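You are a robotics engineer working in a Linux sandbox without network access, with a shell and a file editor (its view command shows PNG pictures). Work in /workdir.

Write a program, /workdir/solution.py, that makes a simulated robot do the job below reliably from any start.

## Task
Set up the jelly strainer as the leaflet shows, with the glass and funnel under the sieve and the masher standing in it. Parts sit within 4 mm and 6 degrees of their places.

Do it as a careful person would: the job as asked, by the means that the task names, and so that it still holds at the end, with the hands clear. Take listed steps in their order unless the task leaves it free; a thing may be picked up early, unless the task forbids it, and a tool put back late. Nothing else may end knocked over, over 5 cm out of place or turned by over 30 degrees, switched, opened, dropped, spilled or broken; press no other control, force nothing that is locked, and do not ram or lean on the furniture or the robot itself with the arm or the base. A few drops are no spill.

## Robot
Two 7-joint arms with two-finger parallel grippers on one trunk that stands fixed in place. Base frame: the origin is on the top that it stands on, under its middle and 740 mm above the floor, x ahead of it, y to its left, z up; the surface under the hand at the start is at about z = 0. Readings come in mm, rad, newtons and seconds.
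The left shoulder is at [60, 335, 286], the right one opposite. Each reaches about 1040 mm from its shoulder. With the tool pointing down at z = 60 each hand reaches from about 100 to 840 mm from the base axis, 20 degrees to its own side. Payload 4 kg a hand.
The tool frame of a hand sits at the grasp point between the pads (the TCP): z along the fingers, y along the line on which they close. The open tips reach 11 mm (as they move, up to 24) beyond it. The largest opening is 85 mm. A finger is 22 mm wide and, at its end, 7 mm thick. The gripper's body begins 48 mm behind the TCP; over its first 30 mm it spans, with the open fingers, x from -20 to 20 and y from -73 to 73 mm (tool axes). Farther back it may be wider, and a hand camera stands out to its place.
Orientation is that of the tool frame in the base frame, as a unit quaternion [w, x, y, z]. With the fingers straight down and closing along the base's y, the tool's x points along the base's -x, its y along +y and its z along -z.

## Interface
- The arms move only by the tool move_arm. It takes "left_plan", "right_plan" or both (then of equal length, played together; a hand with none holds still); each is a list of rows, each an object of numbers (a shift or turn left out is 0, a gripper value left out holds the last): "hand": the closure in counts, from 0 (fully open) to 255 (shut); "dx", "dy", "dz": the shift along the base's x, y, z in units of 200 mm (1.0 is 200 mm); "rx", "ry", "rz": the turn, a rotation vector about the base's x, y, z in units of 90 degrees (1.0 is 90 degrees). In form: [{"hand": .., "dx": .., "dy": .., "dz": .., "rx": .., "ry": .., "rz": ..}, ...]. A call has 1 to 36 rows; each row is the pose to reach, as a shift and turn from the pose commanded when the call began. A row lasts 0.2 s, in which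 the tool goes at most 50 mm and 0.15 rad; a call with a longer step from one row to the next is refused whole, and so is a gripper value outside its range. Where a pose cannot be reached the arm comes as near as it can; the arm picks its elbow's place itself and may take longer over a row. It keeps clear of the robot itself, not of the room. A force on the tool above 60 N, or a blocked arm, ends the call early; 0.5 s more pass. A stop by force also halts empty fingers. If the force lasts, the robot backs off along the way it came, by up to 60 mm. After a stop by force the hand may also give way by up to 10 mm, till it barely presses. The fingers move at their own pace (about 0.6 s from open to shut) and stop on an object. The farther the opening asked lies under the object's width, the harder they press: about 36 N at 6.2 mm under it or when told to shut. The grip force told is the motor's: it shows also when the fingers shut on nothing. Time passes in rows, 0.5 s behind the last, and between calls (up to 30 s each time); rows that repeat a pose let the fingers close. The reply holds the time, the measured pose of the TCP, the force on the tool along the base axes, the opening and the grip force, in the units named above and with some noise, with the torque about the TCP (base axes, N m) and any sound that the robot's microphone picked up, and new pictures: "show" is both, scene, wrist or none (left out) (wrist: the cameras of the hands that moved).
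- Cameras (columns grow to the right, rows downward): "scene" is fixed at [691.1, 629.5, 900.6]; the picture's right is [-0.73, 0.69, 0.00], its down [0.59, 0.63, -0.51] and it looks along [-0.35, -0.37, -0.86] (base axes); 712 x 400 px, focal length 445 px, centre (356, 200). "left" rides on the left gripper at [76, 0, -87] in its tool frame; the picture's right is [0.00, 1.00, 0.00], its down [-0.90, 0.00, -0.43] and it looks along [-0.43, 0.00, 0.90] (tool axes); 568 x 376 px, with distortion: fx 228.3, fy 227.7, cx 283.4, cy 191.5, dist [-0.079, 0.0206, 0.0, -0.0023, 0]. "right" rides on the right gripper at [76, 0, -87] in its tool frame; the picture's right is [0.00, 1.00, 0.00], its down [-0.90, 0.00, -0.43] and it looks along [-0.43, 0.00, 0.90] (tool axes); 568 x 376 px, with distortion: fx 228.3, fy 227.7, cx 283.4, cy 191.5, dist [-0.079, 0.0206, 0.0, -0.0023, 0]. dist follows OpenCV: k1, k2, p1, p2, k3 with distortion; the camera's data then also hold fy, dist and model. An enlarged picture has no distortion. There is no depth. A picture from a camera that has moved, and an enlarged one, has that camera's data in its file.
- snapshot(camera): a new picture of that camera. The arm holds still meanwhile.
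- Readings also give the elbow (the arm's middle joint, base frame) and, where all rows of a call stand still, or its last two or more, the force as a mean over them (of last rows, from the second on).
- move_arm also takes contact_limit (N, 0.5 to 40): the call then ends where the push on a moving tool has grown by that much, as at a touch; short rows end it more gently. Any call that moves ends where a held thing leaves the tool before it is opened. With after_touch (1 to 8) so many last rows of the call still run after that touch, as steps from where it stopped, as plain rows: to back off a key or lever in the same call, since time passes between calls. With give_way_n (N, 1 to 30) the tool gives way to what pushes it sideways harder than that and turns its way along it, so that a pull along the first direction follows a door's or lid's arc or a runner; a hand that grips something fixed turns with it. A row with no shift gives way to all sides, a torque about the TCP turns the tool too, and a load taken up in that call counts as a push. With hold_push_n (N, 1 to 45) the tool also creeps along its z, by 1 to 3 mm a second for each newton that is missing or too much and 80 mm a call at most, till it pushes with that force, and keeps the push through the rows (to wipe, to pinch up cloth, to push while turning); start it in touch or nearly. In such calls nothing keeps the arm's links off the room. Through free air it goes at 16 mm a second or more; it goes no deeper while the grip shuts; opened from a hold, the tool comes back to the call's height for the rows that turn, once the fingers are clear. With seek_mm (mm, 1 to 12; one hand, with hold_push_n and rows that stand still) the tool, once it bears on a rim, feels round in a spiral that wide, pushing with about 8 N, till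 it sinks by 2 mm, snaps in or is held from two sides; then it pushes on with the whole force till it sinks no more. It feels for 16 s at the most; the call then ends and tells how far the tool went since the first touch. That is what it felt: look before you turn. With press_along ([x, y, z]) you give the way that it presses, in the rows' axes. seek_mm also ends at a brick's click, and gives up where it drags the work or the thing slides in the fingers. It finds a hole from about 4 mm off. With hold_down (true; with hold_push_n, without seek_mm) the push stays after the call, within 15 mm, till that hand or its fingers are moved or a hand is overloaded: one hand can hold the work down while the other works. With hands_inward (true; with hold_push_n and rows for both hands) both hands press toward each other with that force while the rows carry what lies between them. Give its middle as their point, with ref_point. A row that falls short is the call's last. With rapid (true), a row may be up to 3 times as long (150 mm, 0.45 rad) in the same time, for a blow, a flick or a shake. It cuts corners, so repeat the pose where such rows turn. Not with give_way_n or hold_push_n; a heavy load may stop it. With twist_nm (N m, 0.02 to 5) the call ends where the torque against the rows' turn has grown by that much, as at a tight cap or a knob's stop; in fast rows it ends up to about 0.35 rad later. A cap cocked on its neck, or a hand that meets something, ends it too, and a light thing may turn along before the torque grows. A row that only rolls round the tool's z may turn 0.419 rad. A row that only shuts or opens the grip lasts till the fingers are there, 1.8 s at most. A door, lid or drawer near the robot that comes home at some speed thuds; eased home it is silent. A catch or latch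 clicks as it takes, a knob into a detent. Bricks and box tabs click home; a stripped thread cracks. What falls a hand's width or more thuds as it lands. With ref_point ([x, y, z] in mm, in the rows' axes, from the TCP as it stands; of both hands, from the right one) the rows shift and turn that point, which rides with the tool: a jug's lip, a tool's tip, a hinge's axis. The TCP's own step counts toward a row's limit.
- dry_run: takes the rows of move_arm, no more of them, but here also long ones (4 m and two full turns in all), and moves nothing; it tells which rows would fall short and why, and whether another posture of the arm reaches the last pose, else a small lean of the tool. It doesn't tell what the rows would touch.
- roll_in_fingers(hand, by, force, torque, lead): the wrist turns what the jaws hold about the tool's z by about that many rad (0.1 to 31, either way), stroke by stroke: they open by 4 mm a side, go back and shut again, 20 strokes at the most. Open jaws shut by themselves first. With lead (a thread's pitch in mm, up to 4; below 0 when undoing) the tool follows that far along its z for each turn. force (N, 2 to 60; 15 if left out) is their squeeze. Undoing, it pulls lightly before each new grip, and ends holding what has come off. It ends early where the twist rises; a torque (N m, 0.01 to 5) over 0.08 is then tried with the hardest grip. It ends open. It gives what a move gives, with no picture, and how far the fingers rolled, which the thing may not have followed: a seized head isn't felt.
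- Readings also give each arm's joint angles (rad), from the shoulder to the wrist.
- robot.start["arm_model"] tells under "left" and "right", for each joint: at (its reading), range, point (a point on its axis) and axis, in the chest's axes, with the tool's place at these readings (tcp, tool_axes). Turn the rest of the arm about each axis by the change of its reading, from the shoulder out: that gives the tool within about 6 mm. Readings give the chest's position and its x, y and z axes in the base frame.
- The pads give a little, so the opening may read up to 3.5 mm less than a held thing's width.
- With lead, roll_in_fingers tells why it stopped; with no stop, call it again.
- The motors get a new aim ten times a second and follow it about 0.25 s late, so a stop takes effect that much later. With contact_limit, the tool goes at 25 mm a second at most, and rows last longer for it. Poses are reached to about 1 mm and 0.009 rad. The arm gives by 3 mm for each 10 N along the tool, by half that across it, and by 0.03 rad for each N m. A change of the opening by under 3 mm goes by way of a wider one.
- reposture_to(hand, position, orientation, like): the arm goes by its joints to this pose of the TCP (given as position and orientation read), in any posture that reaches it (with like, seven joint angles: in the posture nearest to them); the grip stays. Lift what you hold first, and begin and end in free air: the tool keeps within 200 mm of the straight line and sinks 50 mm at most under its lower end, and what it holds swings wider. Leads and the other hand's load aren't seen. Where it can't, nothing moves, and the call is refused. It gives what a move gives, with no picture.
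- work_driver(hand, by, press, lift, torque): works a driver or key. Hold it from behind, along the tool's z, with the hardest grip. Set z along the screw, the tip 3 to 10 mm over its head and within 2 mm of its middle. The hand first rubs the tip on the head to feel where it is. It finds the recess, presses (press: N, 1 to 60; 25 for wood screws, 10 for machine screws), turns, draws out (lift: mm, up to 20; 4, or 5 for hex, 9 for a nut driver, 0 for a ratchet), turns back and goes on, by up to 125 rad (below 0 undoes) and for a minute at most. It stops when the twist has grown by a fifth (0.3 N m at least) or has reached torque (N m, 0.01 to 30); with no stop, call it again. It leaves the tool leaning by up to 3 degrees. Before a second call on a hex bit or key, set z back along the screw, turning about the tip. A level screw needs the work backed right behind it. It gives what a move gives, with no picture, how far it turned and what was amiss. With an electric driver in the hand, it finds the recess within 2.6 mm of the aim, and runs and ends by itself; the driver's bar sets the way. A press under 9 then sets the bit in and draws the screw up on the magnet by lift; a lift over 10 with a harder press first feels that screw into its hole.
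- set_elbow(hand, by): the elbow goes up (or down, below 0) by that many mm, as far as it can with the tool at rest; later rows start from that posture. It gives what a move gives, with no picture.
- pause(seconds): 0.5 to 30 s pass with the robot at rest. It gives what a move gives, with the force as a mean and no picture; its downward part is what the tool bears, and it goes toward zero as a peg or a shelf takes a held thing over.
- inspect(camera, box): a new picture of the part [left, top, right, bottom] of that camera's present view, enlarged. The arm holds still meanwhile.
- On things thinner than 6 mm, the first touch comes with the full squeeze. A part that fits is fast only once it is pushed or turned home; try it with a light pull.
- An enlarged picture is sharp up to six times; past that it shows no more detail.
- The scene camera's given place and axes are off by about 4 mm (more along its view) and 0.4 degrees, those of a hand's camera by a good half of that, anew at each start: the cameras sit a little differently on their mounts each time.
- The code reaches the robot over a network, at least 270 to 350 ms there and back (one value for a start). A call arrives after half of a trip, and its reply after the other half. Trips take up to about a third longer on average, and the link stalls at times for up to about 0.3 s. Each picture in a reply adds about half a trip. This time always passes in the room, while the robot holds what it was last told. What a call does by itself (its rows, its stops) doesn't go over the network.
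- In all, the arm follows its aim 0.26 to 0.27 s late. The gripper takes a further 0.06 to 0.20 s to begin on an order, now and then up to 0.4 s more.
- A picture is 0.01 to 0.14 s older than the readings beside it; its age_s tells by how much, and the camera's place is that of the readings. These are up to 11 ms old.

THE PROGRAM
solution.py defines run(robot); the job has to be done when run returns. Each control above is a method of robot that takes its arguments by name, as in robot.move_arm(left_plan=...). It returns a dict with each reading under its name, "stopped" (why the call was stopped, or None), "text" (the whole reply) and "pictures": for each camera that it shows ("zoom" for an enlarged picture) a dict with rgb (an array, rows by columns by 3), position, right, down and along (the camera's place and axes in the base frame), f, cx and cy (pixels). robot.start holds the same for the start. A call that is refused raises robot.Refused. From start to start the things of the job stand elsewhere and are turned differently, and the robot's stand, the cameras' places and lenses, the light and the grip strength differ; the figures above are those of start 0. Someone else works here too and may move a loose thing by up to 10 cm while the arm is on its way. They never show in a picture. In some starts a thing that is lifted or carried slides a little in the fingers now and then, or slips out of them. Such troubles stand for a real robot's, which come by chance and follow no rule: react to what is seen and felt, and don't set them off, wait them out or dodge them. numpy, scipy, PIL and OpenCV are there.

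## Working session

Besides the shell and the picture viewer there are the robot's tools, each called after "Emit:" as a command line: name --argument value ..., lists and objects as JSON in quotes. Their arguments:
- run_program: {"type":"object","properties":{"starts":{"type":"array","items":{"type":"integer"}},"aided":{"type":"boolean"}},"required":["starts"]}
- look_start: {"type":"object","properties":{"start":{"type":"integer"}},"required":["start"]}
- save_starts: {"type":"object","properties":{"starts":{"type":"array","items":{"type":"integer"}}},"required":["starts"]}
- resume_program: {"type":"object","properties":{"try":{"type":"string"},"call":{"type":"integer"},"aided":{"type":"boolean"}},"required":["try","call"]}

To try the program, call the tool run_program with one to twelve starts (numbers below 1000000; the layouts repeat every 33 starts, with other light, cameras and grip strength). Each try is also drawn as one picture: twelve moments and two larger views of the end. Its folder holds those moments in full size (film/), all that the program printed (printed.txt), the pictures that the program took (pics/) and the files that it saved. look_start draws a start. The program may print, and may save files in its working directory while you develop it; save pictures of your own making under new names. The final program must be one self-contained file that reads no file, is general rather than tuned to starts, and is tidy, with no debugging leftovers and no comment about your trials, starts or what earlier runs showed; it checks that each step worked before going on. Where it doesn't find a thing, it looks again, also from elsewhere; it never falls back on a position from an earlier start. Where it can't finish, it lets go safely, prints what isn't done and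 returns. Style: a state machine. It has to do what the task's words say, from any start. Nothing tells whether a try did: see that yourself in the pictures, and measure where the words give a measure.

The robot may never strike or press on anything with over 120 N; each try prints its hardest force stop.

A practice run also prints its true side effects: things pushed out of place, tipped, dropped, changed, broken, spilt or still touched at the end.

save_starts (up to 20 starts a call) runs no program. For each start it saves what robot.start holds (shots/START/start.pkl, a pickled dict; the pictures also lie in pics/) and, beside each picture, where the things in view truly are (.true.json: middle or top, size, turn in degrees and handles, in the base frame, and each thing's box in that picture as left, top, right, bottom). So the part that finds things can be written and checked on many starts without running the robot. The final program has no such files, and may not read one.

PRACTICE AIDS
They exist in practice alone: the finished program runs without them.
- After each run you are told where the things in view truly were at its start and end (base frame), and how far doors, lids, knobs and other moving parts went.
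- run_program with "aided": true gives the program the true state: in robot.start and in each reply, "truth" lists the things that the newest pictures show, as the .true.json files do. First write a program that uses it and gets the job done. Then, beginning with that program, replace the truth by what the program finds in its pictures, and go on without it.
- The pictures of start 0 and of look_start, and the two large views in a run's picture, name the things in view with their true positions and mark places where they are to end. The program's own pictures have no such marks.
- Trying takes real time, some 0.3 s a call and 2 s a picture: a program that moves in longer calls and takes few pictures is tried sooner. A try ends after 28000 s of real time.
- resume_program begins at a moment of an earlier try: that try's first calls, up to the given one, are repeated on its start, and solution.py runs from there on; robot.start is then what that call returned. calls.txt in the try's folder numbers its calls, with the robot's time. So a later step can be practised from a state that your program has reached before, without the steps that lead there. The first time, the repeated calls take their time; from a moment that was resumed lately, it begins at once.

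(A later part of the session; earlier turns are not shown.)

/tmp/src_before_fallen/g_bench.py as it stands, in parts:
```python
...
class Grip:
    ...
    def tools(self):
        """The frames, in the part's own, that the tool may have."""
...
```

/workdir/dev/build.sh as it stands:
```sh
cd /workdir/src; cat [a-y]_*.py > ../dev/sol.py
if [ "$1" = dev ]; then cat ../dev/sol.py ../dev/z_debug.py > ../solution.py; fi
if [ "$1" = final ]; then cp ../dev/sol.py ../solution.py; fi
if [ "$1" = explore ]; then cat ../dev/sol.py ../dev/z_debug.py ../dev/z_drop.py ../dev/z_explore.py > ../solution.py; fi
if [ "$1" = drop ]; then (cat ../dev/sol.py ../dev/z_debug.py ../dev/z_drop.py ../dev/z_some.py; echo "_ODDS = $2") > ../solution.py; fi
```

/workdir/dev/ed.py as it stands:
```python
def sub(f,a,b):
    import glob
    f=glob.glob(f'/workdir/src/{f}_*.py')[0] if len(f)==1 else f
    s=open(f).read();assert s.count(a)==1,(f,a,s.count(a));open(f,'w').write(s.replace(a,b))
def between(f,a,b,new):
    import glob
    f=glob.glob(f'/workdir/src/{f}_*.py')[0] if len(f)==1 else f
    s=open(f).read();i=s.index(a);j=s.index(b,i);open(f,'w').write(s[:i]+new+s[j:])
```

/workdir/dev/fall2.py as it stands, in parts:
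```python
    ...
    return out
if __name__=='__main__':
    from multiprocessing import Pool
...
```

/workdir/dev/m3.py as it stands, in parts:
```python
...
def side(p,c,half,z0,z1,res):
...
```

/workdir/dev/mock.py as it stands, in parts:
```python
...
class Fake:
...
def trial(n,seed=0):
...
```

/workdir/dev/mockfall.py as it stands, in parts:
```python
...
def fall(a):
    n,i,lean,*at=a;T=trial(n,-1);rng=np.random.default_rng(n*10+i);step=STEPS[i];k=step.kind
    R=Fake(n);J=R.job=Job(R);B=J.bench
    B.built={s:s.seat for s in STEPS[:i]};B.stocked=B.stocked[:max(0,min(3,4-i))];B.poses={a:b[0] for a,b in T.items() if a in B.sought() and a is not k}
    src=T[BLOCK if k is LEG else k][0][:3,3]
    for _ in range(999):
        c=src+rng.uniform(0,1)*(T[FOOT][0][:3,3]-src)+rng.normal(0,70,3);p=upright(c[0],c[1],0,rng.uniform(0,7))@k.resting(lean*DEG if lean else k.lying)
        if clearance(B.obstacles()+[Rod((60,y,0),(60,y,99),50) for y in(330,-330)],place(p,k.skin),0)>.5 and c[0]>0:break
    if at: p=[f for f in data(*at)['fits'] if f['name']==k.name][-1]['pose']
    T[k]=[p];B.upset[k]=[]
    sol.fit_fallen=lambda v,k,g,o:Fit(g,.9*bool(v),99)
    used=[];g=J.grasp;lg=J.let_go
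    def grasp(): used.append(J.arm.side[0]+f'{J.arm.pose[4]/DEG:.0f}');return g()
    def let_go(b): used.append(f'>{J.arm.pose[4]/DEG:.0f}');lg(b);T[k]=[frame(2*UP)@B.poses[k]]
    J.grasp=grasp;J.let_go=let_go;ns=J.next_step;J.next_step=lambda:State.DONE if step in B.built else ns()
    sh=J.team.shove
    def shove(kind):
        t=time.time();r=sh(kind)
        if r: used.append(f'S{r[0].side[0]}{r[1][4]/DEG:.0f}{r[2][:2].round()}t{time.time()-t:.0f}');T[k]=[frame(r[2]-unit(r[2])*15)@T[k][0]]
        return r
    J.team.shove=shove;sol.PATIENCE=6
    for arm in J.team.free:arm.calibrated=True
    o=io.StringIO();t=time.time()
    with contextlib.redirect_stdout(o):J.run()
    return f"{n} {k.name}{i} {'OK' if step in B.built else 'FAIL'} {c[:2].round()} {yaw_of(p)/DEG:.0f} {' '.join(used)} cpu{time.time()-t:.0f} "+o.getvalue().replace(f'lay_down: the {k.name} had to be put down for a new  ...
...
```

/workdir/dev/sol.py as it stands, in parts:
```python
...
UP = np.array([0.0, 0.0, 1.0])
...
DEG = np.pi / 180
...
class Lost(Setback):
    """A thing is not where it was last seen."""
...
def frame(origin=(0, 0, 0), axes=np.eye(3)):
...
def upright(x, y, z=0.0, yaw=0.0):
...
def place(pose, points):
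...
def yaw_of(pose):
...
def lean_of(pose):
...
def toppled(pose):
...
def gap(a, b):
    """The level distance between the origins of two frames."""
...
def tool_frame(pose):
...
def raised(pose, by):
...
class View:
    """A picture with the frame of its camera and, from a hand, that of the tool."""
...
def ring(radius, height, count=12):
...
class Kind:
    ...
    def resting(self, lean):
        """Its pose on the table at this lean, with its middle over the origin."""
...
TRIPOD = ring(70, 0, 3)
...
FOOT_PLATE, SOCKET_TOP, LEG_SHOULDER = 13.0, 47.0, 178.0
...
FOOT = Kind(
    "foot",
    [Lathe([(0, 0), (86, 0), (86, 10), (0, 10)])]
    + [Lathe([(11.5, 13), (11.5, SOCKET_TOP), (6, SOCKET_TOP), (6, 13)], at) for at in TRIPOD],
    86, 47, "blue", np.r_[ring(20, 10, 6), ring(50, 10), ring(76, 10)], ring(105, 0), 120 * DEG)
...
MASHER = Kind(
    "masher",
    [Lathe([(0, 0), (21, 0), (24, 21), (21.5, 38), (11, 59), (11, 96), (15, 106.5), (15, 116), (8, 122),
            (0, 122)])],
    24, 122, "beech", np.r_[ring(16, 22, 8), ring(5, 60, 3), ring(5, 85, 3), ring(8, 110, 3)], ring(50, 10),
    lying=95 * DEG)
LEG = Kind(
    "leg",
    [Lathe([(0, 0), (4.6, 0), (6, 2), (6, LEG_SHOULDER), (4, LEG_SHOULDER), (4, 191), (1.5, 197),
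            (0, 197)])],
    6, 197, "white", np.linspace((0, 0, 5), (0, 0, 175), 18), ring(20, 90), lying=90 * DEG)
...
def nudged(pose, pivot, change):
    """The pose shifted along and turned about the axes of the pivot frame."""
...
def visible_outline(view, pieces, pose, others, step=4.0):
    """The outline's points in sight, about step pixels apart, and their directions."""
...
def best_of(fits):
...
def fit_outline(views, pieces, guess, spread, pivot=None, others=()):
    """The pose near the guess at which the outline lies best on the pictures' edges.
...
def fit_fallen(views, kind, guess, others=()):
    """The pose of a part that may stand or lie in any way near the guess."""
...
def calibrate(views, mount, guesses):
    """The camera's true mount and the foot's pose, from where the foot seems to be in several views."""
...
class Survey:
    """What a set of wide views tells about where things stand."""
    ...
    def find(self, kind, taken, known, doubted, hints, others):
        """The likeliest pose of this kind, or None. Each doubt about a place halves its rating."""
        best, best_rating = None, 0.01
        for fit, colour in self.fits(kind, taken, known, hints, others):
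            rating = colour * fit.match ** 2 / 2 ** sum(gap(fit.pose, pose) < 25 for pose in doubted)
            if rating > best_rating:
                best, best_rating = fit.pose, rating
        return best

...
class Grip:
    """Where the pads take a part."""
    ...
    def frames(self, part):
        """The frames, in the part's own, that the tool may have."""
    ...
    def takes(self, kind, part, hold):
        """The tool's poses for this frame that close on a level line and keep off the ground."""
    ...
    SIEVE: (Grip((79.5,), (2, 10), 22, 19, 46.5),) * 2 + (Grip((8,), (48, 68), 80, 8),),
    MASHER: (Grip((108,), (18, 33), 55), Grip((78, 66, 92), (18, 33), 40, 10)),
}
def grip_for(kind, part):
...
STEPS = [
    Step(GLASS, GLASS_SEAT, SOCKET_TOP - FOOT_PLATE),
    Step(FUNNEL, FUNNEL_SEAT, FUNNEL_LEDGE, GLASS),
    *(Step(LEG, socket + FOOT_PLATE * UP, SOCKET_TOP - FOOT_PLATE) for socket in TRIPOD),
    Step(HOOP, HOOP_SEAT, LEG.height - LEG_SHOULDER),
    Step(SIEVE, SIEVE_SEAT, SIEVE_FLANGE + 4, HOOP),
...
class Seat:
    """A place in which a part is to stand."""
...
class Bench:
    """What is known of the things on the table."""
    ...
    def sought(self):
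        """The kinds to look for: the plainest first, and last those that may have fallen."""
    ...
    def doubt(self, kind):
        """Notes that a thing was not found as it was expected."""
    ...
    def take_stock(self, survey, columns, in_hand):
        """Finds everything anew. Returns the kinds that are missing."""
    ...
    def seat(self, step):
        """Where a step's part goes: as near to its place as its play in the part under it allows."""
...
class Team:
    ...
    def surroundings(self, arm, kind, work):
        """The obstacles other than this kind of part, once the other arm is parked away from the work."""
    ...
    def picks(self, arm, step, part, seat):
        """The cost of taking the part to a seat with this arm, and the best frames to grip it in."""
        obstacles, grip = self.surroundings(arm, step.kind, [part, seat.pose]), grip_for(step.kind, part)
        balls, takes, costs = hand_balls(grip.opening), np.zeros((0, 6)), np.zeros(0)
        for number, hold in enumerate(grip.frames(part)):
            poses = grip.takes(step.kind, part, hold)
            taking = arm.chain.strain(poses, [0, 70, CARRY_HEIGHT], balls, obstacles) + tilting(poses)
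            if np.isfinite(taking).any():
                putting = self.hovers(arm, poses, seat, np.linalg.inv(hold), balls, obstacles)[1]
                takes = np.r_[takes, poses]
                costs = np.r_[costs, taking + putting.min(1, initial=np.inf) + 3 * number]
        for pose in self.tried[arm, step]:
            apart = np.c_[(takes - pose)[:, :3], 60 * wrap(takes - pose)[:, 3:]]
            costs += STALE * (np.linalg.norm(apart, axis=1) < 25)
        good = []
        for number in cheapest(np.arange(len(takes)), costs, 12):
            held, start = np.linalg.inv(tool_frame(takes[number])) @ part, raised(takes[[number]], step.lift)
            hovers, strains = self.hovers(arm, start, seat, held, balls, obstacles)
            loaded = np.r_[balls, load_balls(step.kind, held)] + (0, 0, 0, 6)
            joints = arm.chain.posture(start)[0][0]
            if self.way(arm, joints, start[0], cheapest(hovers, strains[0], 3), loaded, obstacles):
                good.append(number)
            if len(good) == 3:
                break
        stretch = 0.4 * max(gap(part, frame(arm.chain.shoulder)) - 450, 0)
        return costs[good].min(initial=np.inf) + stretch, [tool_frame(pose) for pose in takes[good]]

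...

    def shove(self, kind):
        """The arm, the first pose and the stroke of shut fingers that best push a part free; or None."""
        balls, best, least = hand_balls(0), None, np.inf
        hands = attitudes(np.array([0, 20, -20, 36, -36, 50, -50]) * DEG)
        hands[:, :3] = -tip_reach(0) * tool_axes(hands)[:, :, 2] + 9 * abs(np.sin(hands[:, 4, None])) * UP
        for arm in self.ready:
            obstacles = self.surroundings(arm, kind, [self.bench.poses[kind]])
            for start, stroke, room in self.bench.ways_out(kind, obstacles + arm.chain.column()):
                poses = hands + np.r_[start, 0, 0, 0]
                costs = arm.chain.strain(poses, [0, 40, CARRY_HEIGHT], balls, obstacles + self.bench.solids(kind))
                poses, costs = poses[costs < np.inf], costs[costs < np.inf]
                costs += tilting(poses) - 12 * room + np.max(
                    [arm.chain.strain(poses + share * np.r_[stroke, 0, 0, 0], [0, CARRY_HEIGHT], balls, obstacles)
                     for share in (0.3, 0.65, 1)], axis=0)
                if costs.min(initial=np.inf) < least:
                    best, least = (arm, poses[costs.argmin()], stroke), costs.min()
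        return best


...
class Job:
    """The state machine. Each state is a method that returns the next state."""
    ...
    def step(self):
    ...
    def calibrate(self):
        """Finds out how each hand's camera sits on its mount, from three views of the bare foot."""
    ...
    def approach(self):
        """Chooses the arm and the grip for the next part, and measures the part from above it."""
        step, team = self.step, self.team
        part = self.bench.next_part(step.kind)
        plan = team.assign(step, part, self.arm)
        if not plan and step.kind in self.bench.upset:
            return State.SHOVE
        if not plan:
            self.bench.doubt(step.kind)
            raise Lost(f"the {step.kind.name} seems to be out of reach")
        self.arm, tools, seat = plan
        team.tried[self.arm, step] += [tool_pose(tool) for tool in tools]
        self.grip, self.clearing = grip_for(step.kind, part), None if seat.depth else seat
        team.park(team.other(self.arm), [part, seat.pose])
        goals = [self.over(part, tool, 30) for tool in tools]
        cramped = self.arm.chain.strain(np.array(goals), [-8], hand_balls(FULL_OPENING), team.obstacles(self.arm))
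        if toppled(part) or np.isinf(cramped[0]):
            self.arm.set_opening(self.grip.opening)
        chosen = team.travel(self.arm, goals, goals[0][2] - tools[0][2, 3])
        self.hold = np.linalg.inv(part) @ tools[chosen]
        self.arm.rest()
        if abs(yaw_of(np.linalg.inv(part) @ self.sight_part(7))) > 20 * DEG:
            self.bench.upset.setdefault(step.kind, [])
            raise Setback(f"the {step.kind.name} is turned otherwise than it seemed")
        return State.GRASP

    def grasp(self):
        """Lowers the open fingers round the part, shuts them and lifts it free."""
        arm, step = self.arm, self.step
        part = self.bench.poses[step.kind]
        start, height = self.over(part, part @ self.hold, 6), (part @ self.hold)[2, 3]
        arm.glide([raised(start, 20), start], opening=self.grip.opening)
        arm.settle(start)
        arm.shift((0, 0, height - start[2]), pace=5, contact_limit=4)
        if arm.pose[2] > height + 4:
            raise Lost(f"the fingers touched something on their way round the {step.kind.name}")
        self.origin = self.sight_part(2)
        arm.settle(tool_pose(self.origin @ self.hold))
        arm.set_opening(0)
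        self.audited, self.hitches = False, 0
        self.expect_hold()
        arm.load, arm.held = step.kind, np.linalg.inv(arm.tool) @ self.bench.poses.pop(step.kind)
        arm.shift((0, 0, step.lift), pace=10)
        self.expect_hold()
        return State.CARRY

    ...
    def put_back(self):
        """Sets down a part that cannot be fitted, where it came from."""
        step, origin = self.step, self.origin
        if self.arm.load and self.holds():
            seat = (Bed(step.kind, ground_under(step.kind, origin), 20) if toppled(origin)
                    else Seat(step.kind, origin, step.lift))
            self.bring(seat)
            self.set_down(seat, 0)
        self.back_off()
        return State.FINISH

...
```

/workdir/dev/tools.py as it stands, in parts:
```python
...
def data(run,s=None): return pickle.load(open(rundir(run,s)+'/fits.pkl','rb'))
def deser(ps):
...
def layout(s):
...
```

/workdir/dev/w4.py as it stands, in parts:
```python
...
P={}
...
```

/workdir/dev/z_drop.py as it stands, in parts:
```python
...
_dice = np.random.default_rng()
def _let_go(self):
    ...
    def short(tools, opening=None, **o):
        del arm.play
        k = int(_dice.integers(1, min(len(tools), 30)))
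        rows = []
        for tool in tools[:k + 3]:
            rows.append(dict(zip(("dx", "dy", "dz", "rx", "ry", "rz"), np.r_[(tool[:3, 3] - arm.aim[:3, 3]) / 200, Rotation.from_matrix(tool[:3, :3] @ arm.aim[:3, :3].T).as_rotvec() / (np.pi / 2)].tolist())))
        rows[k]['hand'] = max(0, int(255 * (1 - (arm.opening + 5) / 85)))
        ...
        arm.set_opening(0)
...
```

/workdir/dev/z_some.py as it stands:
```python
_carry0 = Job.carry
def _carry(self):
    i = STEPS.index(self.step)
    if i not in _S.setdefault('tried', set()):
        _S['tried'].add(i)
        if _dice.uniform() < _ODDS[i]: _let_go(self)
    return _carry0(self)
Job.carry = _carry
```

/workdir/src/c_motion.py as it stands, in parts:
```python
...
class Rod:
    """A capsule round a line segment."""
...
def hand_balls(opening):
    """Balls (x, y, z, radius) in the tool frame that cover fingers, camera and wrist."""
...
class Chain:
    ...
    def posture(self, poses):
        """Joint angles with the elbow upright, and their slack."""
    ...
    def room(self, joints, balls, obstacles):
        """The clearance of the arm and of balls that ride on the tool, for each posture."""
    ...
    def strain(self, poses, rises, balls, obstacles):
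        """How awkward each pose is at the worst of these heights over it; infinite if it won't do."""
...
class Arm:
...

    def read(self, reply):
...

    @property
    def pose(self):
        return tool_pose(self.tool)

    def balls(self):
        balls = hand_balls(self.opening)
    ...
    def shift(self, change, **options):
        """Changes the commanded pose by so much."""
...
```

```bash
cd /workdir/dev; export OMP_NUM_THREADS=1; python - <<'E'
from ed import *
between('e','def fit_fallen(','def calibrate(','''def fit_fallen(views, kind, guess, others=()):
    """The pose of a part that may stand, lean or lie in any way near the guess."""
    def fit(start, shift, swing):
        spread = (shift, shift, shift * (1 + kind.height / 200), swing, swing, kind.period * swing)
        found = fit_outline(views, kind.pieces, start, spread, start @ frame(kind.middle), others)
        whole = sum(len(visible_outline(view, kind.pieces, found.pose, ())[0]) for view in views)
        found.match *= min(found.points / (0.95 * whole + 1), 1) ** 0.3  # for what it buries in other things
        return found

    def refined(start):
        return fit(fit(start, 5, 0.08).pose, 2, 0.03)

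    spot = upright(*place(guess, kind.middle)[:2], 4, yaw_of(guess))
    attitudes = [(lean, turn) for lean in (0, np.pi) for turn in np.arange(0, kind.period or 0.1, 40 * DEG)]
    attitudes += [(kind.lying, turn) for turn in np.arange(12) * 30 * DEG if kind.lying]
    starts = [guess] + [spot @ upright(0, 0, 0, turn) @ kind.resting(lean) for lean, turn in attitudes]
    if guess[2, 3] > SOCKET_TOP and not toppled(guess):
        starts += [nudged(guess, guess, np.r_[4 * UP, lean]) for lean in ring(18 * DEG, 0, 6)]
    rough = sorted((fit(start, 7, 0.15) for start in starts), key=lambda one: one.match)
    best = best_of(refined(one.pose) for one in rough[-4:])
    if kind is LEG:  # its shaft fits either way round, and anywhere along itself
        starts = [nudged(best.pose, best.pose @ frame(kind.middle), np.array([0, 0, slide, flip, 0, 0]))
                  for slide, flip in product((-36, -18, 0, 18, 36), (0, np.pi))]
        best = best_of([best] + [refined(fit(start, 5, 0.15).pose) for start in starts])
    return best


''')
E
sh build.sh; cat > surv.py <<'E'
# usage: surv.py RUN START NBUILT [survey numbers]: finds the next part, as fallen, in the saved surveys
from tools import *
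import sys,sol
run,s,nb=map(int,sys.argv[1:4]);D=data(run,s)
def f(i):
    T=layout(s);B=Bench();k=STEPS[nb].kind
    B.built={s:s.seat for s in STEPS[:nb]};B.stocked=B.stocked[:max(0,min(3,4-nb))]
    B.poses[FOOT]=[f for f in D['fits'] if f['name']=='foot'][-1]['pose'];B.upset[k]=[B.seat(STEPS[nb]).pose,T[k][0]]
    W=[];ff=fit_fallen
    def g(*a):
        r=ff(*a);W.append(f"{place(r.pose,k.middle).round().astype(int).tolist()}l{lean_of(r.pose)/DEG:.0f}:{r.match:.2f}".replace(' ',''));return r
    sol.fit_fallen=g;t=time.process_time()
    B.take_stock(Survey([View(*v) for v in D['surveys'][i]]),[Rod((60,y,0),(60,y,150),53) for y in(335,-335)],None)
    return f"{i} {place(B.poses[k],k.middle).round()} t{time.process_time()-t:.0f} "+' '.join(W[:5])
if __name__=='__main__':
    from multiprocessing import Pool
    print(len(D['surveys']))
    with Pool(2) as P:
        for r in P.imap(f,map(int,sys.argv[4:])):print(r,flush=True)
E
python surv.py 40 0 7 -11 -10 -9 -8 -7 -6; nproc
```

```text
15
-11 [431. 162. 205.] t18 [-42,-335,25]l106:0.36 [6,-290,76]l174:0.37 [145,-507,61]l12:0.33 [431,162,205]l29:0.68 [352,8,27]l95:0.07
-10 [431. 162. 205.] t18 [171,-530,61]l14:0.31 [-43,-320,14]l92:0.33 [128,-484,64]l13:0.33 [431,162,205]l30:0.73 [355,14,16]l100:0.10
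-9 [431. 162. 205.] t17 [-41,-335,25]l107:0.34 [75,-510,58]l15:0.32 [516,343,75]l169:0.38 [431,162,205]l29:0.67 [353,10,29]l94:0.07
-8 [431. 162. 205.] t17 [-32,-317,16]l84:0.37 [137,-500,17]l99:0.32 [81,-441,65]l11:0.34 [431,162,205]l29:0.70 [349,9,21]l90:0.08
-7 [431. 162. 205.] t18 [-37,-329,27]l87:0.33 [170,-529,62]l13:0.33 [120,-483,64]l173:0.35 [431,162,205]l30:0.75 [353,9,26]l97:0.07
-6 [431. 162. 206.] t17 [81,-511,16]l95:0.31 [-43,-330,31]l91:0.36 [118,-477,17]l88:0.34 [431,162,206]l29:0.70 [348,10,18]l90:0.08
1
```

```bash
cd /workdir/dev; export OMP_NUM_THREADS=1; python - <<'E'
from ed import *
sub('g','Grip((78, 66, 92), (18, 33), 40, 10)','Grip((78, 66, 92, 108), (18, 33), 42, 10)')
sub('/workdir/dev/mockfall.py',"    if at: p=","    if at and at[0]=='seat': p=B.seat(step).pose@upright(0,0,0,at[1]*DEG)@frame((-6,0,9),Rotation.from_rotvec((0,lean*DEG,0)).as_matrix())\n    elif at: p=")
E
sh build.sh; python - <<'E'
from tools import *
x=data(40,0)['fits'][102]
n=fit_fallen([View(*v) for v in x['views']],MASHER,x['guess'],[(deser(p),w) for p,w in x['others']])
print(n.pose[:3,3],place(n.pose,MASHER.middle),lean_of(n.pose)/DEG,n.match,n.points)
E
python mockfall.py "[(0,7,30,'seat',a) for a in (0,90,180,270)]+[(n,7,30,'seat',a) for n,a in ((2,30),(8,120),(14,200),(22,300))]"
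```

```text
[434.66 191.9  151.43] [430.56 161.9  204.38] 29.76093942482199 0.7524823416247388 257
0 masher7 OK [402.  67.] 37 l-18 >12 cpu4 
0 masher7 OK [402.  67.] 127 l-17 >12 cpu4 
0 masher7 OK [402.  67.] -143 l-18 >12 cpu3 
0 masher7 OK [402.  67.] -53 l-17 >12 cpu4 
2 masher7 OK [ 186. -115.] 31 r-6 >24 cpu4 
8 masher7 OK [316.  43.] 116 l18 >-12 cpu4 
14 masher7 OK [407. 144.] -55 l-18 >12 cpu3 
22 masher7 OK [393.  97.] -25 l-18 >12 cpu3 
```

```bash
cd /workdir/dev; export OMP_NUM_THREADS=1; python - <<'E'
from ed import *
sub('g','''    @property
    def lift(self):
        """How far the part has to rise to come free."""
        return 48 if self.kind is LEG else 20
''','''    def lift(self, part):
        """How far the part has to rise to come free."""
        return self.depth + 14 if self.kind is LEG or part[2, 3] > SOCKET_TOP else 20
''')
sub('h','''            held, start = np.linalg.inv(tool_frame(takes[number])) @ part, raised(takes[[number]], step.lift)''','''            held, start = np.linalg.inv(tool_frame(takes[number])) @ part, raised(takes[[number]], step.lift(part))''')
sub('i','arm.shift((0, 0, step.lift), pace=10)','arm.shift(step.lift(self.origin) * UP, pace=10)')
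sub('i','Seat(step.kind, origin, step.lift))','Seat(step.kind, origin, step.lift(origin)))')
E
sh build.sh; cat > why.py <<'E'
from mock import *
n,i,run=map(int,sys.argv[1:4]);T=trial(n,-1);step=STEPS[i];k=step.kind
R=Fake(n);J=R.job=Job(R);B=J.bench
B.built={s:s.seat for s in STEPS[:i]};B.stocked=B.stocked[:max(0,min(3,4-i))];B.poses={a:b[0] for a,b in T.items() if a in B.sought() and a is not k}
p=[f for f in data(run,n)['fits'] if f['name']==k.name][-1]['pose'];print(p[:3,3],place(p,k.height*UP),B.poses[FOOT][:3,3],place(B.poses[FOOT],TRIPOD))
B.poses[k]=p;B.bare=Survey.bare
for arm in J.team.arms:
    arm.calibrated=True
    obstacles, grip = J.team.surroundings(arm, k, [p, B.seat(step).pose]), grip_for(k, p)
    balls=hand_balls(grip.opening)
    for number,hold in enumerate(grip.frames(p)):
        poses=grip.takes(k,p,hold)
        if len(poses):
            j,sl=arm.chain.posture(poses);room=arm.chain.room(j,balls,obstacles)
            st=arm.chain.strain(poses,[0,70,130],balls,obstacles)
            b=np.argmax(np.where(sl>.035,room,room-100));print(arm.side[0],number,poses[b,:3].round(),(poses[b,3:]/DEG).round(),f'sl{sl[b]:.2f} room{room[b]:.0f}',st.min())
E
python why.py 5 3 40 | head -70
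```

```text
[247.69 391.32  54.01] [105.69 265.55   0.85] [297. 344.   0.] [[252.95 398.4    0.  ]
 [271.91 278.65   0.  ]
 [366.14 354.95   0.  ]]
l 5 [163. 317.  41.] [ 42. -50.   0.] sl-0.19 room-40 inf
l 6 [166. 319.  44.] [ 42. -33.   0.] sl-0.45 room-38 inf
l 7 [169. 322.  44.] [ 42. -16.   0.] sl-1.00 room-22 inf
l 8 [172. 325.  42.] [42.  1.  0.] sl-0.38 room-32 inf
l 9 [176. 327.  44.] [42. 18.  0.] sl-0.12 room-5 inf
l 10 [178. 329.  44.] [42. 29.  0.] sl0.04 room-40 inf
l 15 [163. 317.  41.] [-138.   50.   -0.] sl-0.19 room-40 inf
l 16 [166. 319.  44.] [-138.   33.   -0.] sl-0.45 room-38 inf
l 17 [169. 322.  44.] [-138.   16.   -0.] sl-1.00 room-22 inf
l 18 [172. 325.  42.] [-138.   -1.   -0.] sl-0.38 room-13 inf
l 19 [176. 327.  44.] [-138.  -18.   -0.] sl-0.12 room-32 inf
l 20 [178. 329.  44.] [-138.  -29.   -0.] sl0.04 room-40 inf
l 26 [142. 298.  31.] [ 42. -50.   0.] sl-0.09 room-34 inf
l 27 [144. 300.  33.] [ 42. -33.   0.] sl-0.34 room-40 inf
l 28 [147. 302.  33.] [ 42. -16.   0.] sl-1.00 room-65 inf
l 29 [151. 305.  33.] [42.  1.  0.] sl-0.50 room-35 inf
l 30 [154. 308.  33.] [42. 18.  0.] sl-0.21 room-17 inf
l 31 [156. 310.  33.] [42. 29.  0.] sl-0.05 room-21 inf
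l 36 [142. 298.  31.] [-138.   50.   -0.] sl-0.09 room-34 inf
l 37 [144. 300.  33.] [-138.   33.   -0.] sl-0.34 room-40 inf
l 38 [147. 302.  33.] [-138.   16.   -0.] sl-1.00 room-65 inf
l 39 [151. 305.  33.] [-138.   -1.   -0.] sl-0.50 room-28 inf
l 40 [154. 308.  33.] [-138.  -18.   -0.] sl-0.21 room-13 inf
l 41 [156. 310.  33.] [-138.  -29.   -0.] sl-0.05 room-27 inf
l 47 [120. 278.  25.] [ 42. -50.   0.] sl0.00 room-25 inf
l 48 [123. 281.  28.] [ 42. -33.   0.] sl-0.25 room-30 inf
l 49 [126. 283.  28.] [ 42. -16.   0.] sl-0.55 room-40 inf
l 50 [129. 286.  26.] [42.  1.  0.] sl-1.00 room-69 inf
l 51 [132. 289.  28.] [42. 18.  0.] sl-0.30 room-31 inf
l 52 [134. 291.  28.] [42. 29.  0.] sl-0.14 room-9 inf
l 57 [120. 278.  25.] [-138.   50.   -0.] sl0.00 room-25 inf
l 58 [123. 281.  28.] [-138.   33.   -0.] sl-0.25 room-30 inf
l 59 [126. 283.  28.] [-138.   16.   -0.] sl-0.55 room-40 inf
l 60 [129. 286.  26.] [-138.   -1.   -0.] sl-1.00 room-70 inf
l 61 [132. 289.  28.] [-138.  -18.   -0.] sl-0.30 room-14 inf
l 62 [134. 291.  28.] [-138.  -29.   -0.] sl-0.14 room-4 inf
l 68 [196. 345.  52.] [ 42. -50.   0.] sl-0.33 room-47 inf
l 69 [198. 348.  54.] [ 42. -33.   0.] sl-1.00 room-48 inf
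l 70 [201. 350.  54.] [ 42. -16.   0.] sl-0.57 room-38 inf
l 71 [205. 353.  53.] [42.  1.  0.] sl-0.24 room-6 inf
l 72 [208. 356.  55.] [42. 18.  0.] sl0.02 room-37 inf
l 73 [210. 358.  55.] [42. 29.  0.] sl0.05 room-42 inf
l 78 [196. 345.  52.] [-138.   50.   -0.] sl-0.33 room-47 inf
l 79 [198. 348.  54.] [-138.   33.   -0.] sl-1.00 room-48 inf
l 80 [201. 350.  54.] [-138.   16.   -0.] sl-0.57 room-39 inf
l 81 [205. 353.  53.] [-138.   -1.   -0.] sl-0.24 room-20 inf
l 82 [208. 356.  55.] [-138.  -18.   -0.] sl0.02 room-37 inf
l 83 [210. 358.  55.] [-138.  -29.   -0.] sl0.17 room-42 inf
r 5 [163. 317.  41.] [ 42. -50.   0.] sl0.29 room-46 inf
r 6 [166. 319.  44.] [ 42. -33.   0.] sl0.31 room-34 inf
r 7 [169. 322.  44.] [ 42. -16.   0.] sl0.27 room-59 inf
r 8 [172. 325.  42.] [42.  1.  0.] sl0.21 room-32 inf
r 9 [176. 327.  44.] [42. 18.  0.] sl-1.00 room0 inf
r 10 [178. 329.  44.] [42. 29.  0.] sl-1.00 room4 inf
r 15 [163. 317.  41.] [-138.   50.   -0.] sl0.29 room-46 inf
r 16 [166. 319.  44.] [-138.   33.   -0.] sl0.31 room-34 inf
r 17 [169. 322.  44.] [-138.   16.   -0.] sl0.33 room-59 inf
r 18 [172. 325.  42.] [-138.   -1.   -0.] sl0.27 room-13 inf
r 19 [176. 327.  44.] [-138.  -18.   -0.] sl-1.00 room-27 inf
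r 20 [178. 329.  44.] [-138.  -29.   -0.] sl-1.00 room-28 inf
r 26 [142. 298.  31.] [ 42. -50.   0.] sl0.27 room-34 inf
r 27 [144. 300.  33.] [ 42. -33.   0.] sl0.31 room-40 inf
r 28 [147. 302.  33.] [ 42. -16.   0.] sl0.28 room-53 inf
r 29 [151. 305.  33.] [42.  1.  0.] sl0.22 room-35 inf
r 30 [154. 308.  33.] [42. 18.  0.] sl0.03 room-17 inf
r 31 [156. 310.  33.] [42. 29.  0.] sl-1.00 room1 inf
r 36 [142. 298.  31.] [-138.   50.   -0.] sl0.27 room-34 inf
```

```bash
cd /workdir/dev; export OMP_NUM_THREADS=1; python - <<'E'
from ed import *
sub('h','''    def shove(self, kind):''','''    def wedged(self, step, part):
        """Whether it is the part's own place, and not its seat, that leaves no way to take it there."""
        own_place = Seat(step.kind, part, 0)
        return toppled(part) or not any(self.picks(arm, step, part, own_place)[1] for arm in self.ready)

    def shove(self, kind):''')
sub('i','if not plan and step.kind in self.bench.upset:','if not plan and step.kind in self.bench.upset and team.wedged(step, part):')
sub('i','''        if not plan:
            raise Lost(f"the {kind.name} is out of reach")''','''        if not plan:
            self.bench.doubt(kind)
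            raise Lost(f"the {kind.name} is out of reach")''')
sub('f','''            rating = colour * fit.match ** 2 / 2 ** sum(gap(fit.pose, pose) < 25 for pose in doubted)
''','''            doubts = sum(np.linalg.norm(place(fit.pose - pose, kind.middle)) < 30 for pose in doubted)
            rating = colour * fit.match ** 2 / 2 ** doubts
''')
E
sh build.sh; timeout 570 python fall2.py
```

```text
123 cases 21 legs; max cpu 5
('masher', [475.0, -315.0, 51.0], '035_start4', 137, (9, 12), (9, 12), 0.45, 3)
('leg', [683.0, 412.0, 25.0], '039_start18', 60, (25, 15), (1, 2), 0.84, 3)
('masher', [430.0, 163.0, 204.0], '040_start0', 102, (180, 68), (1, 0), 0.75, 2)
```

```bash
cd /workdir/dev; python - <<'E'
from ed import *
sub('/workdir/dev/z_drop.py',"        rows = []\n        for tool in tools[:k + 3]:","        if _S.get('late'): k = min(len(tools), 30) - int(_dice.integers(1, 6))\n        rows = []\n        for tool in (tools + tools[-1:] * 2)[:k + 3]:")
E
sh build.sh drop "[.4,.4,.15,.15,.15,.5,.5,.6]"; echo "_S['late'] = 1" >> ../solution.py
```

```text
(no output)
```

Emit:
run_program --starts '[0,1,3,6,9,12]' --aided true

```text
start 0: the program ran to its end; ended at 659 s after 300 calls; force stops 0; side effects: none; picture: runs/042_start0/film.png
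truly, at the start (base frame, mm): strainer foot middle [431.0, 186.0, 24.0], turned -53.0 degrees; strainer leg middle [564.0, 479.0, 107.0], turned -113.0 degrees; strainer leg middle [544.0, 433.0, 107.0], turned -113.0 degrees; strainer leg middle [525.0, 387.0, 107.0], turned -113.0 degrees; jelly glass middle [272.0, 352.0, 39.0], turned -116.0 degrees; jam funnel middle [668.0, 370.0, 23.0], turned -51.0 degrees; sieve hoop middle [150.0, 159.0, 8.0], turned 90.0 degrees; cone sieve middle [214.0, -55.0, 42.0], turned 36.0 degrees; wooden masher middle [353.0, 5.0, 61.0], turned -89.0 degrees; leg block middle [544.0, 433.0, 19.0], turned -113.0 degrees; leaflet middle [632.0, -67.0, 133.0], turned -143.0 degrees; windfall quince middle [338.0, -303.0, 42.0], turned -135.0 degrees; windfall quince middle [219.0, -305.0, 42.0], turned -35.0 degrees
truly, at the end (base frame, mm): strainer foot middle [431.0, 186.0, 24.0], turned -53.0 degrees; strainer leg middle [440.0, 116.0, 112.0], turned -107.0 degrees; strainer leg middle [366.0, 213.0, 112.0], turned -113.0 degrees; strainer leg middle [487.0, 228.0, 112.0], turned -113.0 degrees; jelly glass middle [432.0, 186.0, 52.0], turned -116.0 degrees; jam funnel middle [432.0, 186.0, 100.0], turned -51.0 degrees; sieve hoop middle [419.0, 191.0, 199.0], turned 68.0 degrees; cone sieve middle [432.0, 186.0, 180.0], turned 32.0 degrees; wooden masher middle [431.0, 187.0, 203.0], turned 41.0 degrees; windfall quince middle [338.0, -303.0, 42.0], turned -135.0 degrees; windfall quince middle [219.0, -305.0, 42.0], turned -35.0 degrees; windfall quince middle [295.0, -405.0, 37.0], turned -85.0 degrees
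carry: the held thing left the tool
carry: the held thing left the tool
The strainer is set up.

start 1: the program ran to its end; ended at 602 s after 279 calls; force stops 0; side effects: none; picture: runs/042_start1/film.png
truly, at the start (base frame, mm): strainer foot middle [363.0, 84.0, 24.0], turned 88.0 degrees; strainer leg middle [313.0, 320.0, 107.0], turned -91.0 degrees; strainer leg middle [312.0, 270.0, 107.0], turned -91.0 degrees; strainer leg middle [311.0, 220.0, 107.0], turned -91.0 degrees; jelly glass middle [428.0, 304.0, 39.0], turned 148.0 degrees; jam funnel middle [200.0, 315.0, 23.0], turned 19.0 degrees; sieve hoop middle [164.0, -120.0, 8.0], turned -3.0 degrees; cone sieve middle [383.0, -205.0, 42.0], turned -101.0 degrees; wooden masher middle [94.0, 79.0, 61.0], turned 52.0 degrees; stewing pan middle [580.0, 605.0, 46.0], turned 75.0 degrees; leaflet middle [635.0, 137.0, 133.0], turned -91.0 degrees; leg block middle [312.0, 270.0, 19.0], turned -91.0 degrees
truly, at the end (base frame, mm): strainer foot middle [363.0, 84.0, 24.0], turned 88.0 degrees; strainer leg middle [293.0, 87.0, 112.0], turned -91.0 degrees; strainer leg middle [401.0, 143.0, 112.0], turned -91.0 degrees; strainer leg middle [396.0, 22.0, 112.0], turned -91.0 degrees; jelly glass middle [364.0, 85.0, 52.0], turned 148.0 degrees; jam funnel middle [362.0, 85.0, 100.0], turned 79.0 degrees; sieve hoop middle [371.0, 95.0, 199.0], turned -32.0 degrees; cone sieve middle [363.0, 84.0, 180.0], turned -101.0 degrees; wooden masher middle [364.0, 86.0, 203.0], turned 52.0 degrees; leg block middle [312.0, 270.0, 19.0], turned -91.0 degrees; windfall quince middle [521.0, -411.0, 42.0], turned 10.0 degrees
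carry: the held thing left the tool
The strainer is set up.

start 3: the program ran to its end; ended at 441 s after 216 calls; force stops 0; side effects: none; picture: runs/042_start3/film.png
truly, at the start (base frame, mm): strainer foot middle [265.0, -291.0, 24.0], turned -84.0 degrees; strainer leg middle [304.0, -43.0, 107.0], turned -87.0 degrees; strainer leg middle [306.0, -93.0, 107.0], turned -87.0 degrees; strainer leg middle [309.0, -143.0, 107.0], turned -87.0 degrees; jam funnel middle [299.0, 58.0, 23.0], turned 83.0 degrees; sieve hoop middle [185.0, -554.0, 8.0], turned 44.0 degrees; cone sieve middle [440.0, -592.0, 42.0], turned 37.0 degrees; wooden masher middle [455.0, -174.0, 61.0], turned -79.0 degrees; windfall quince middle [603.0, -726.0, 42.0], turned -90.0 degrees; windfall quince middle [521.0, -811.0, 42.0], turned 10.0 degrees; stewing pan middle [580.0, 205.0, 46.0], turned 75.0 degrees; windfall quince middle [645.0, -828.0, 37.0], turned -40.0 degrees; leaflet middle [644.0, -267.0, 133.0], turned -96.0 degrees
truly, at the end (base frame, mm): strainer foot middle [265.0, -291.0, 24.0], turned -84.0 degrees; strainer leg middle [237.0, -355.0, 112.0], turned -87.0 degrees; strainer leg middle [223.0, -234.0, 112.0], turned -27.0 degrees; strainer leg middle [334.0, -283.0, 112.0], turned -87.0 degrees; jelly glass middle [265.0, -291.0, 52.0], turned 74.0 degrees; jam funnel middle [266.0, -291.0, 100.0], turned 118.0 degrees; sieve hoop middle [257.0, -280.0, 199.0], turned 36.0 degrees; cone sieve middle [264.0, -292.0, 180.0], turned 38.0 degrees; wooden masher middle [264.0, -291.0, 203.0], turned -78.0 degrees; stewing pan middle [580.0, 205.0, 46.0], turned 75.0 degrees
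approach: the funnel is not where it was
The strainer is set up.

start 6: the program ran to its end; ended at 1078 s after 405 calls; force stops 0; side effects: strainer funnel on the floor; strainer funnel was dropped, not set down; picture: runs/042_start6/film.png
truly, at the start (base frame, mm): strainer foot middle [309.0, 323.0, 24.0], turned -10.0 degrees; strainer leg middle [645.0, 386.0, 107.0], turned -157.0 degrees; strainer leg middle [599.0, 367.0, 107.0], turned -157.0 degrees; strainer leg middle [553.0, 347.0, 107.0], turned -157.0 degrees; jelly glass middle [599.0, 134.0, 39.0], turned 7.0 degrees; jam funnel middle [503.0, 195.0, 23.0], turned 6.0 degrees; sieve hoop middle [111.0, 165.0, 8.0], turned -128.0 degrees; cone sieve middle [332.0, -12.0, 42.0], turned 34.0 degrees; wooden masher middle [428.0, 96.0, 61.0], turned -124.0 degrees; leaflet middle [702.0, -6.0, 133.0], turned -130.0 degrees; windfall quince middle [338.0, -303.0, 42.0], turned -135.0 degrees; leg block middle [599.0, 367.0, 19.0], turned -157.0 degrees; windfall quince middle [219.0, -305.0, 42.0], turned -35.0 degrees
truly, at the end (base frame, mm): strainer foot middle [309.0, 323.0, 24.0], turned -10.0 degrees; strainer leg middle [553.0, 347.0, 107.0], turned -157.0 degrees; jelly glass middle [308.0, 323.0, 52.0], turned 7.0 degrees; sieve hoop middle [111.0, 165.0, 8.0], turned -128.0 degrees; cone sieve middle [332.0, -12.0, 42.0], turned 34.0 degrees; wooden masher middle [428.0, 96.0, 61.0], turned -124.0 degrees; windfall quince middle [338.0, -303.0, 42.0], turned -135.0 degrees; windfall quince middle [219.0, -305.0, 42.0], turned -35.0 degrees; windfall quince middle [295.0, -405.0, 37.0], turned -85.0 degrees
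carry: the held thing left the tool
approach: the funnel is not where it was
carry: stopped in row 17 (left hand): the held thing left the tool; the commanded pose is now the measured one
grasp: the fingers, 0 mm apart, do not hold the funnel
grasp: the fingers, 0 mm apart, do not hold the funnel
grasp: the funnel is not where it was
carry: stopped in row 10 (left hand): the held thing left the tool; the commanded pose is now the measured one
carry: stopped in row 27 (left hand): the held thing left the tool; the commanded pose is now the measured one
examine: the funnel is not where it was
examine: the funnel is not where it was
examine: the funnel is not where it was
examine: the funnel is not where it was
Not in place: funnel, leg, leg, leg, hoop, sieve, masher

start 9: the program ran to its end; ended at 1298 s after 506 calls; force stops 0; side effects: none; picture: runs/042_start9/film.png
truly, at the start (base frame, mm): strainer foot middle [229.0, 105.0, 24.0], turned -85.0 degrees; strainer leg middle [330.0, 352.0, 107.0], turned -103.0 degrees; strainer leg middle [319.0, 303.0, 107.0], turned -103.0 degrees; strainer leg middle [307.0, 255.0, 107.0], turned -103.0 degrees; jelly glass middle [458.0, 85.0, 39.0], turned 163.0 degrees; jam funnel middle [160.0, 411.0, 23.0], turned 166.0 degrees; sieve hoop middle [148.0, -140.0, 8.0], turned 12.0 degrees; cone sieve middle [293.0, -317.0, 42.0], turned 127.0 degrees; wooden masher middle [287.0, -94.0, 61.0], turned 118.0 degrees; leg block middle [319.0, 304.0, 19.0], turned -103.0 degrees; leaflet middle [651.0, 117.0, 133.0], turned -96.0 degrees
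truly, at the end (base frame, mm): strainer foot middle [229.0, 105.0, 24.0], turned -85.0 degrees; strainer leg middle [199.0, 42.0, 112.0], turned -99.0 degrees; strainer leg middle [188.0, 163.0, 112.0], turned -88.0 degrees; strainer leg middle [298.0, 112.0, 112.0], turned -133.0 degrees; jelly glass middle [228.0, 106.0, 52.0], turned 160.0 degrees; jam funnel middle [228.0, 108.0, 100.0], turned 176.0 degrees; sieve hoop middle [242.0, 106.0, 199.0], turned -85.0 degrees; cone sieve middle [230.0, 106.0, 180.0], turned 128.0 degrees; wooden masher middle [287.0, 53.0, 26.0], turned -168.0 degrees; leg block middle [319.0, 304.0, 19.0], turned -103.0 degrees; windfall quince middle [521.0, -411.0, 42.0], turned 10.0 degrees
carry: the held thing left the tool
carry: the held thing left the tool
shove: the masher is out of reach
shove: the masher is out of reach
examine: the masher is not where it was
examine: the masher is not where it was
shove: the masher is out of reach
examine: the masher is not where it was
examine: the masher is not where it was
examine: the masher is not where it was
examine: the masher is not where it was
examine: the masher is not where it was
examine: the masher is not where it was
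Not in place: masher

start 12: the program ran to its end; ended at 2463 s after 984 calls; force stops 0; side effects: strainer funnel was dropped, not set down; strainer masher was dropped, not set down; picture: runs/042_start12/film.png
truly, at the start (base frame, mm): strainer foot middle [277.0, 119.0, 24.0], turned -95.0 degrees; strainer leg middle [368.0, 381.0, 107.0], turned -96.0 degrees; strainer leg middle [363.0, 331.0, 107.0], turned -96.0 degrees; strainer leg middle [358.0, 282.0, 107.0], turned -96.0 degrees; jelly glass middle [205.0, 263.0, 39.0], turned -71.0 degrees; jam funnel middle [148.0, 423.0, 23.0], turned 98.0 degrees; sieve hoop middle [156.0, -116.0, 8.0], turned -85.0 degrees; cone sieve middle [324.0, -226.0, 42.0], turned 152.0 degrees; wooden masher middle [459.0, 228.0, 61.0], turned -67.0 degrees; stewing pan middle [580.0, 605.0, 46.0], turned 75.0 degrees; leg block middle [363.0, 331.0, 19.0], turned -96.0 degrees; leaflet middle [646.0, 151.0, 133.0], turned -93.0 degrees
truly, at the end (base frame, mm): strainer foot middle [277.0, 119.0, 24.0], turned -95.0 degrees; strainer leg middle [237.0, 62.0, 112.0], turned -96.0 degrees; strainer leg middle [248.0, 182.0, 112.0], turned -95.0 degrees; strainer leg middle [347.0, 112.0, 112.0], turned -102.0 degrees; jelly glass middle [279.0, 119.0, 52.0], turned 8.0 degrees; jam funnel middle [277.0, 119.0, 100.0], turned -133.0 degrees; sieve hoop middle [290.0, 117.0, 199.0], turned -96.0 degrees; cone sieve middle [277.0, 118.0, 180.0], turned 153.0 degrees; wooden masher middle [278.0, 120.0, 203.0], turned -41.0 degrees; leg block middle [364.0, 332.0, 19.0], turned -96.0 degrees; windfall quince middle [521.0, -411.0, 42.0], turned 10.0 degrees
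carry: the held thing left the tool
examine: the glass is not where it was
examine: the glass is not where it was
lay_down: the glass had to be put down for a new grip
carry: the held thing left the tool
shove: the funnel had to be pushed to where it can be gripped
carry: stopped in row 10 (right hand): the held thing left the tool; the commanded pose is now the measured one
lay_down: the funnel had to be put down for a new grip
carry: the held thing left the tool
insert: the leg stopped 36 mm short of its seat
carry: the held thing left the tool
lay_down: the masher had to be put down for a new grip
grasp: the fingers, 0 mm apart, do not hold the masher
lay_down: the masher had to be put down for a new grip
lay_down: the masher had to be put down for a new grip
carry: stopped in row 3 (left hand): the held thing left the tool; the commanded pose is now the measured one
lay_down: the masher had to be put down for a new grip
lay_down: the masher had to be put down for a new grip
The strainer is set up.
```

```bash
cd /workdir/dev; python story.py 42 | sed -E 's/AUD[0-9]+f? m[.0-9]+ l[0-9\/]+ e[0-9?]+ d[0-9]+; //g' | cut -c1-1400
```

```text
== 042_start0
178 DROP sieve 8 13  282,111,372 | EXA61 m.71 l0/0 e1 @262,116,-1; APP62 m.71 l0/0 e1 d0; GRA63 m.70 l0/0 e1 d0; INS64 m.61 l2/3 e1 d5; CHE66 m.63 l0/0 e1 d0; 
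237 DROP masher 8 11  421,139,398 | EXA81 m.71 l94/95 e1 @390,63,24; APP82 m.57 l94/95 e1 d2; GRA83 m.41 l94/95 e1 d2; INS84 m.81 l5/5 e1 d12; INS85f m.52 l0/0 e1 d1; CHE86 m.86 l0/0 e0 d1; 
== 042_start1
77 DROP funnel 10 13  332,90,201 | EXA28 m.76 l61/62 e0 @446,-4,18; APP29 m.71 l61/62 e1 d1; GRA30 m.65 l61/62 e1 d0; INS31 m.65 l0/0 e1 d1; CHE33 m.79 l0/0 e1 d1; 
== 042_start12
50 DROP glass 8 9  279,119,126 | EXA20 m.12 l91 e? @515,576,35; <76 EXA: glass is not where it was> EXA21 m.16 l80 e? @586,527,24; <98 EXA: glass is not where it was> EXA22 m.70 l92/92 e1 @189,314,27; APP23 m.55 l92/92 e1 d1; GRA24 m.64 l92/92 e1 d0; LAY25 m.60 l104/106 e4 d2; <144 LAY: glass had to be put down for a new grip> EXA26 m.58 l92/92 e2 @414,-96,29; APP27 m.61 l92/92 e1 d0; GRA28 m.53 l92/92 e1 d0; INS29 m.61 l1/0 e1 d3; CHE31 m.52 l0/0 e1 d1; 
208 DROP funnel 11 16  296,191,264 | EXA37 m.60 l62/62 e1 @308,213,18; <242 SHO: funnel had to be pushed to where it can be gripped> EXA41 m.61 l62/62 e1 @206,280,17; APP42 m.63 l62/62 e1 d1; GRA43 m.52 l62/62 e1 d0; <284 CAR: row 10 (right hand): held thing left tool> EXA47 m.50 l156/156 e1 @240,200,57; APP48 m.57 l156/156 e1 d1; GRA49 m.62 l156/156 e1 d1; LAY50 m.68 l79/79 e1 d1; <334 LAY: funnel had to be put down for a new grip> EXA54 m.64 l62/62 e0 @409,-74,18; APP55 m.62 l62/62 e1 d0; GRA56 m.57 l62/62 e1 d0; INS57 m.79 l1/1 e1 d2; CHE59 m.80 l1/0 e0 d1; 
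401 DROP leg 7 8  346,112,236 | INS62 m.77 l3/2 e3 d28; <413 INS: leg stopped 36 mm short of its seat> INS65 m.61 l2/2 e2 d4; CHE67 m.90 l0/0 e1 d1; 
540 DROP masher 7 11  362,149,403 | EXA105 m.68 l92/94 e1 @375,216,22; APP106 m.64 l92/94 e1 d2; GRA107 m.54 l92/94 e2 d1; LAY108 m.65 l98/98 e1 d2; <600 LAY: masher had to be put down for a new grip> EXA121 m.71 l93/94 e0 @383,-180,22; APP122 m.72 l93/94 e0 d0; GRA123 m.62 l93/94 e1 d0; <645 GRA: fingers, 0 mm apart, do not hold masher> EXA136 m.75 l94/94 e1 @382,-178,22; APP137 m.72 l94/94 e1 d1; GRA138 m.70 l94/94 e1 d0; LAY139 m.57 l93/93 e1 d1; <701 LAY: masher had to be put down for a new grip> EXA152 m.76 l93/94 e1 @384,-179,22; APP153 m.73 l93/94 e1 d0; GRA154 m.62 l93/94 e2 d1; LAY155 m.66 l97/97 e1 d1; <756 LAY: masher had to be put down for a new grip> EXA168 m.70 l93/94 e1 @383,-181,22; APP169 m.67 l93/94 e1 d0; GRA170 m.51 l93/94 e2 d1; <801 CAR: row 3 (left hand): held thing left tool> EXA183 m.73 l93/94 e1 @382,-176,22; APP184 m.73 l93/94 e1 d0; GRA185 m.67 l93/94 e1 d0; LAY186 m.70 l96/97 e1 d0; <853 LAY: masher had to be put down for a new grip> EXA199 m.72 l93/94 e0 @385,-180,22; APP200 m.69 l93/94 e1 d1; GRA201 m.68 l93/94 e1 d0; LAY202 m.63 l93/94 e1 d0; <911 LAY: masher had to be put down for a new grip> EXA215 m.77 l94/94 e1 @366,-180,23; APP216 m.65 l94/94 e1 d1; GRA217 m.60 l94/94 e1 d1; INS218 m.82 l1/1 e1 d1; INS219f m.56 l0/0 e1 d2; CHE220 m.76 l0/0 e1 d2; 
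== 042_start3
<39 APP: funnel is not where it was> EXA18 m.79 l0/0 e1 @233,121,-1; APP19 m.73 l0/0 e2 d0; GRA20 m.49 l0/0 e2 d1; INS21 m.77 l0/0 e1 d1; CHE23 m.81 l0/0 e1 d1; 
== 042_start6
65 DROP funnel 5 9  392,267,161 | EXA28 m.46 l174/180 e4 @493,222,49; APP29 m.34 l174/180 e11 d8; <96 APP: funnel is not where it was> EXA30 m.43 l180/180 e1 @493,221,46; APP31 m.53 l180/180 e2 d1; GRA32 m.59 l180/180 e1 d0; <132 CAR: row 17 (left hand): held thing left tool> EXA36 m.49 l180/180 e1 @553,183,46; APP37 m.64 l180/180 e1 d1; GRA38 m.55 l180/180 e1 d0; <169 GRA: fingers, 0 mm apart, do not hold funnel> EXA42 m.48 l180/180 e1 @574,162,46; APP43 m.60 l180/180 e0 d1; GRA44 m.51 l180/180 e2 d2; <203 GRA: fingers, 0 mm apart, do not hold funnel> EXA48 m.49 l175/180 e2 @597,133,48; APP49 m.39 l175/180 e2 d0; GRA50 m.34 l175/180 e2 d1; <237 GRA: funnel is not where it was> EXA51 m.45 l180/180 e2 @596,132,46; APP52 m.53 l180/180 e2 d2; GRA53 m.51 l180/180 e3 d2; <271 CAR: row 10 (left hand): held thing left tool> EXA57 m.47 l180/180 e1 @659,159,46; APP58 m.47 l180/180 e2 d1; GRA59 m.43 l180/180 e2 d0; <309 CAR: row 27 (left hand): held thing left tool> EXA63 m.30 l74 e? @657,160,30; <335 EXA: funnel is not where it was> EXA64 m.27 l174 e? @308,322,30; <356 EXA: funnel is not where it was> EXA65 m.28 l174 e? @309,322,29; <379 EXA: funnel is not where it was> EXA66 m.37 l70 e? @653,159,27; <400 EXA: funnel is not where it was> 
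== 042_start9
155 DROP hoop 8 12  247,-33,316 | EXA55 m.84 l11/11 e13 @231,24,12; APP56 m.83 l11/11 e14 d0; APP57 m.59 l11/11 e14 d0; APP58 m.57 l11/11 e14 d0; APP59 m.83 l11/11 e14 d0; GRA60 m.83 l11/11 e13 d0; INS61 m.82 l0/1 e12 d1; CHE63 m.80 l0/0 e12 d1; 
240 DROP masher 6 11  265,-17,380 | EXA83 m.80 l85/86 e1 @302,-6,20; <271 SHO: masher is out of reach> EXA84 m.78 l85/86 e0 @302,-6,20; <293 SHO: masher is out of reach> EXA85 m.21 l6 e? @632,-799,14; <316 EXA: masher is not where it was> EXA86 m.17 l101 e? @694,-833,30; <340 EXA: masher is not where it was> EXA87 m.82 l85/86 e0 @302,-6,20; <361 SHO: masher is out of reach> EXA88 m.27 l93 e? @510,-620,18; <385 EXA: masher is not where it was> EXA89 m.24 l96 e? @603,-622,32; <407 EXA: masher is not where it was> EXA90 m.34 l103 e? @254,184,41; <432 EXA: masher is not where it was> EXA91 m.31 l88 e? @572,-599,33; <456 EXA: masher is not where it was> EXA92 m.16 l84 e? @612,-588,38; <478 EXA: masher is not where it was> EXA93 m.32 l90 e? @239,134,15; <501 EXA: masher is not where it was> 
```

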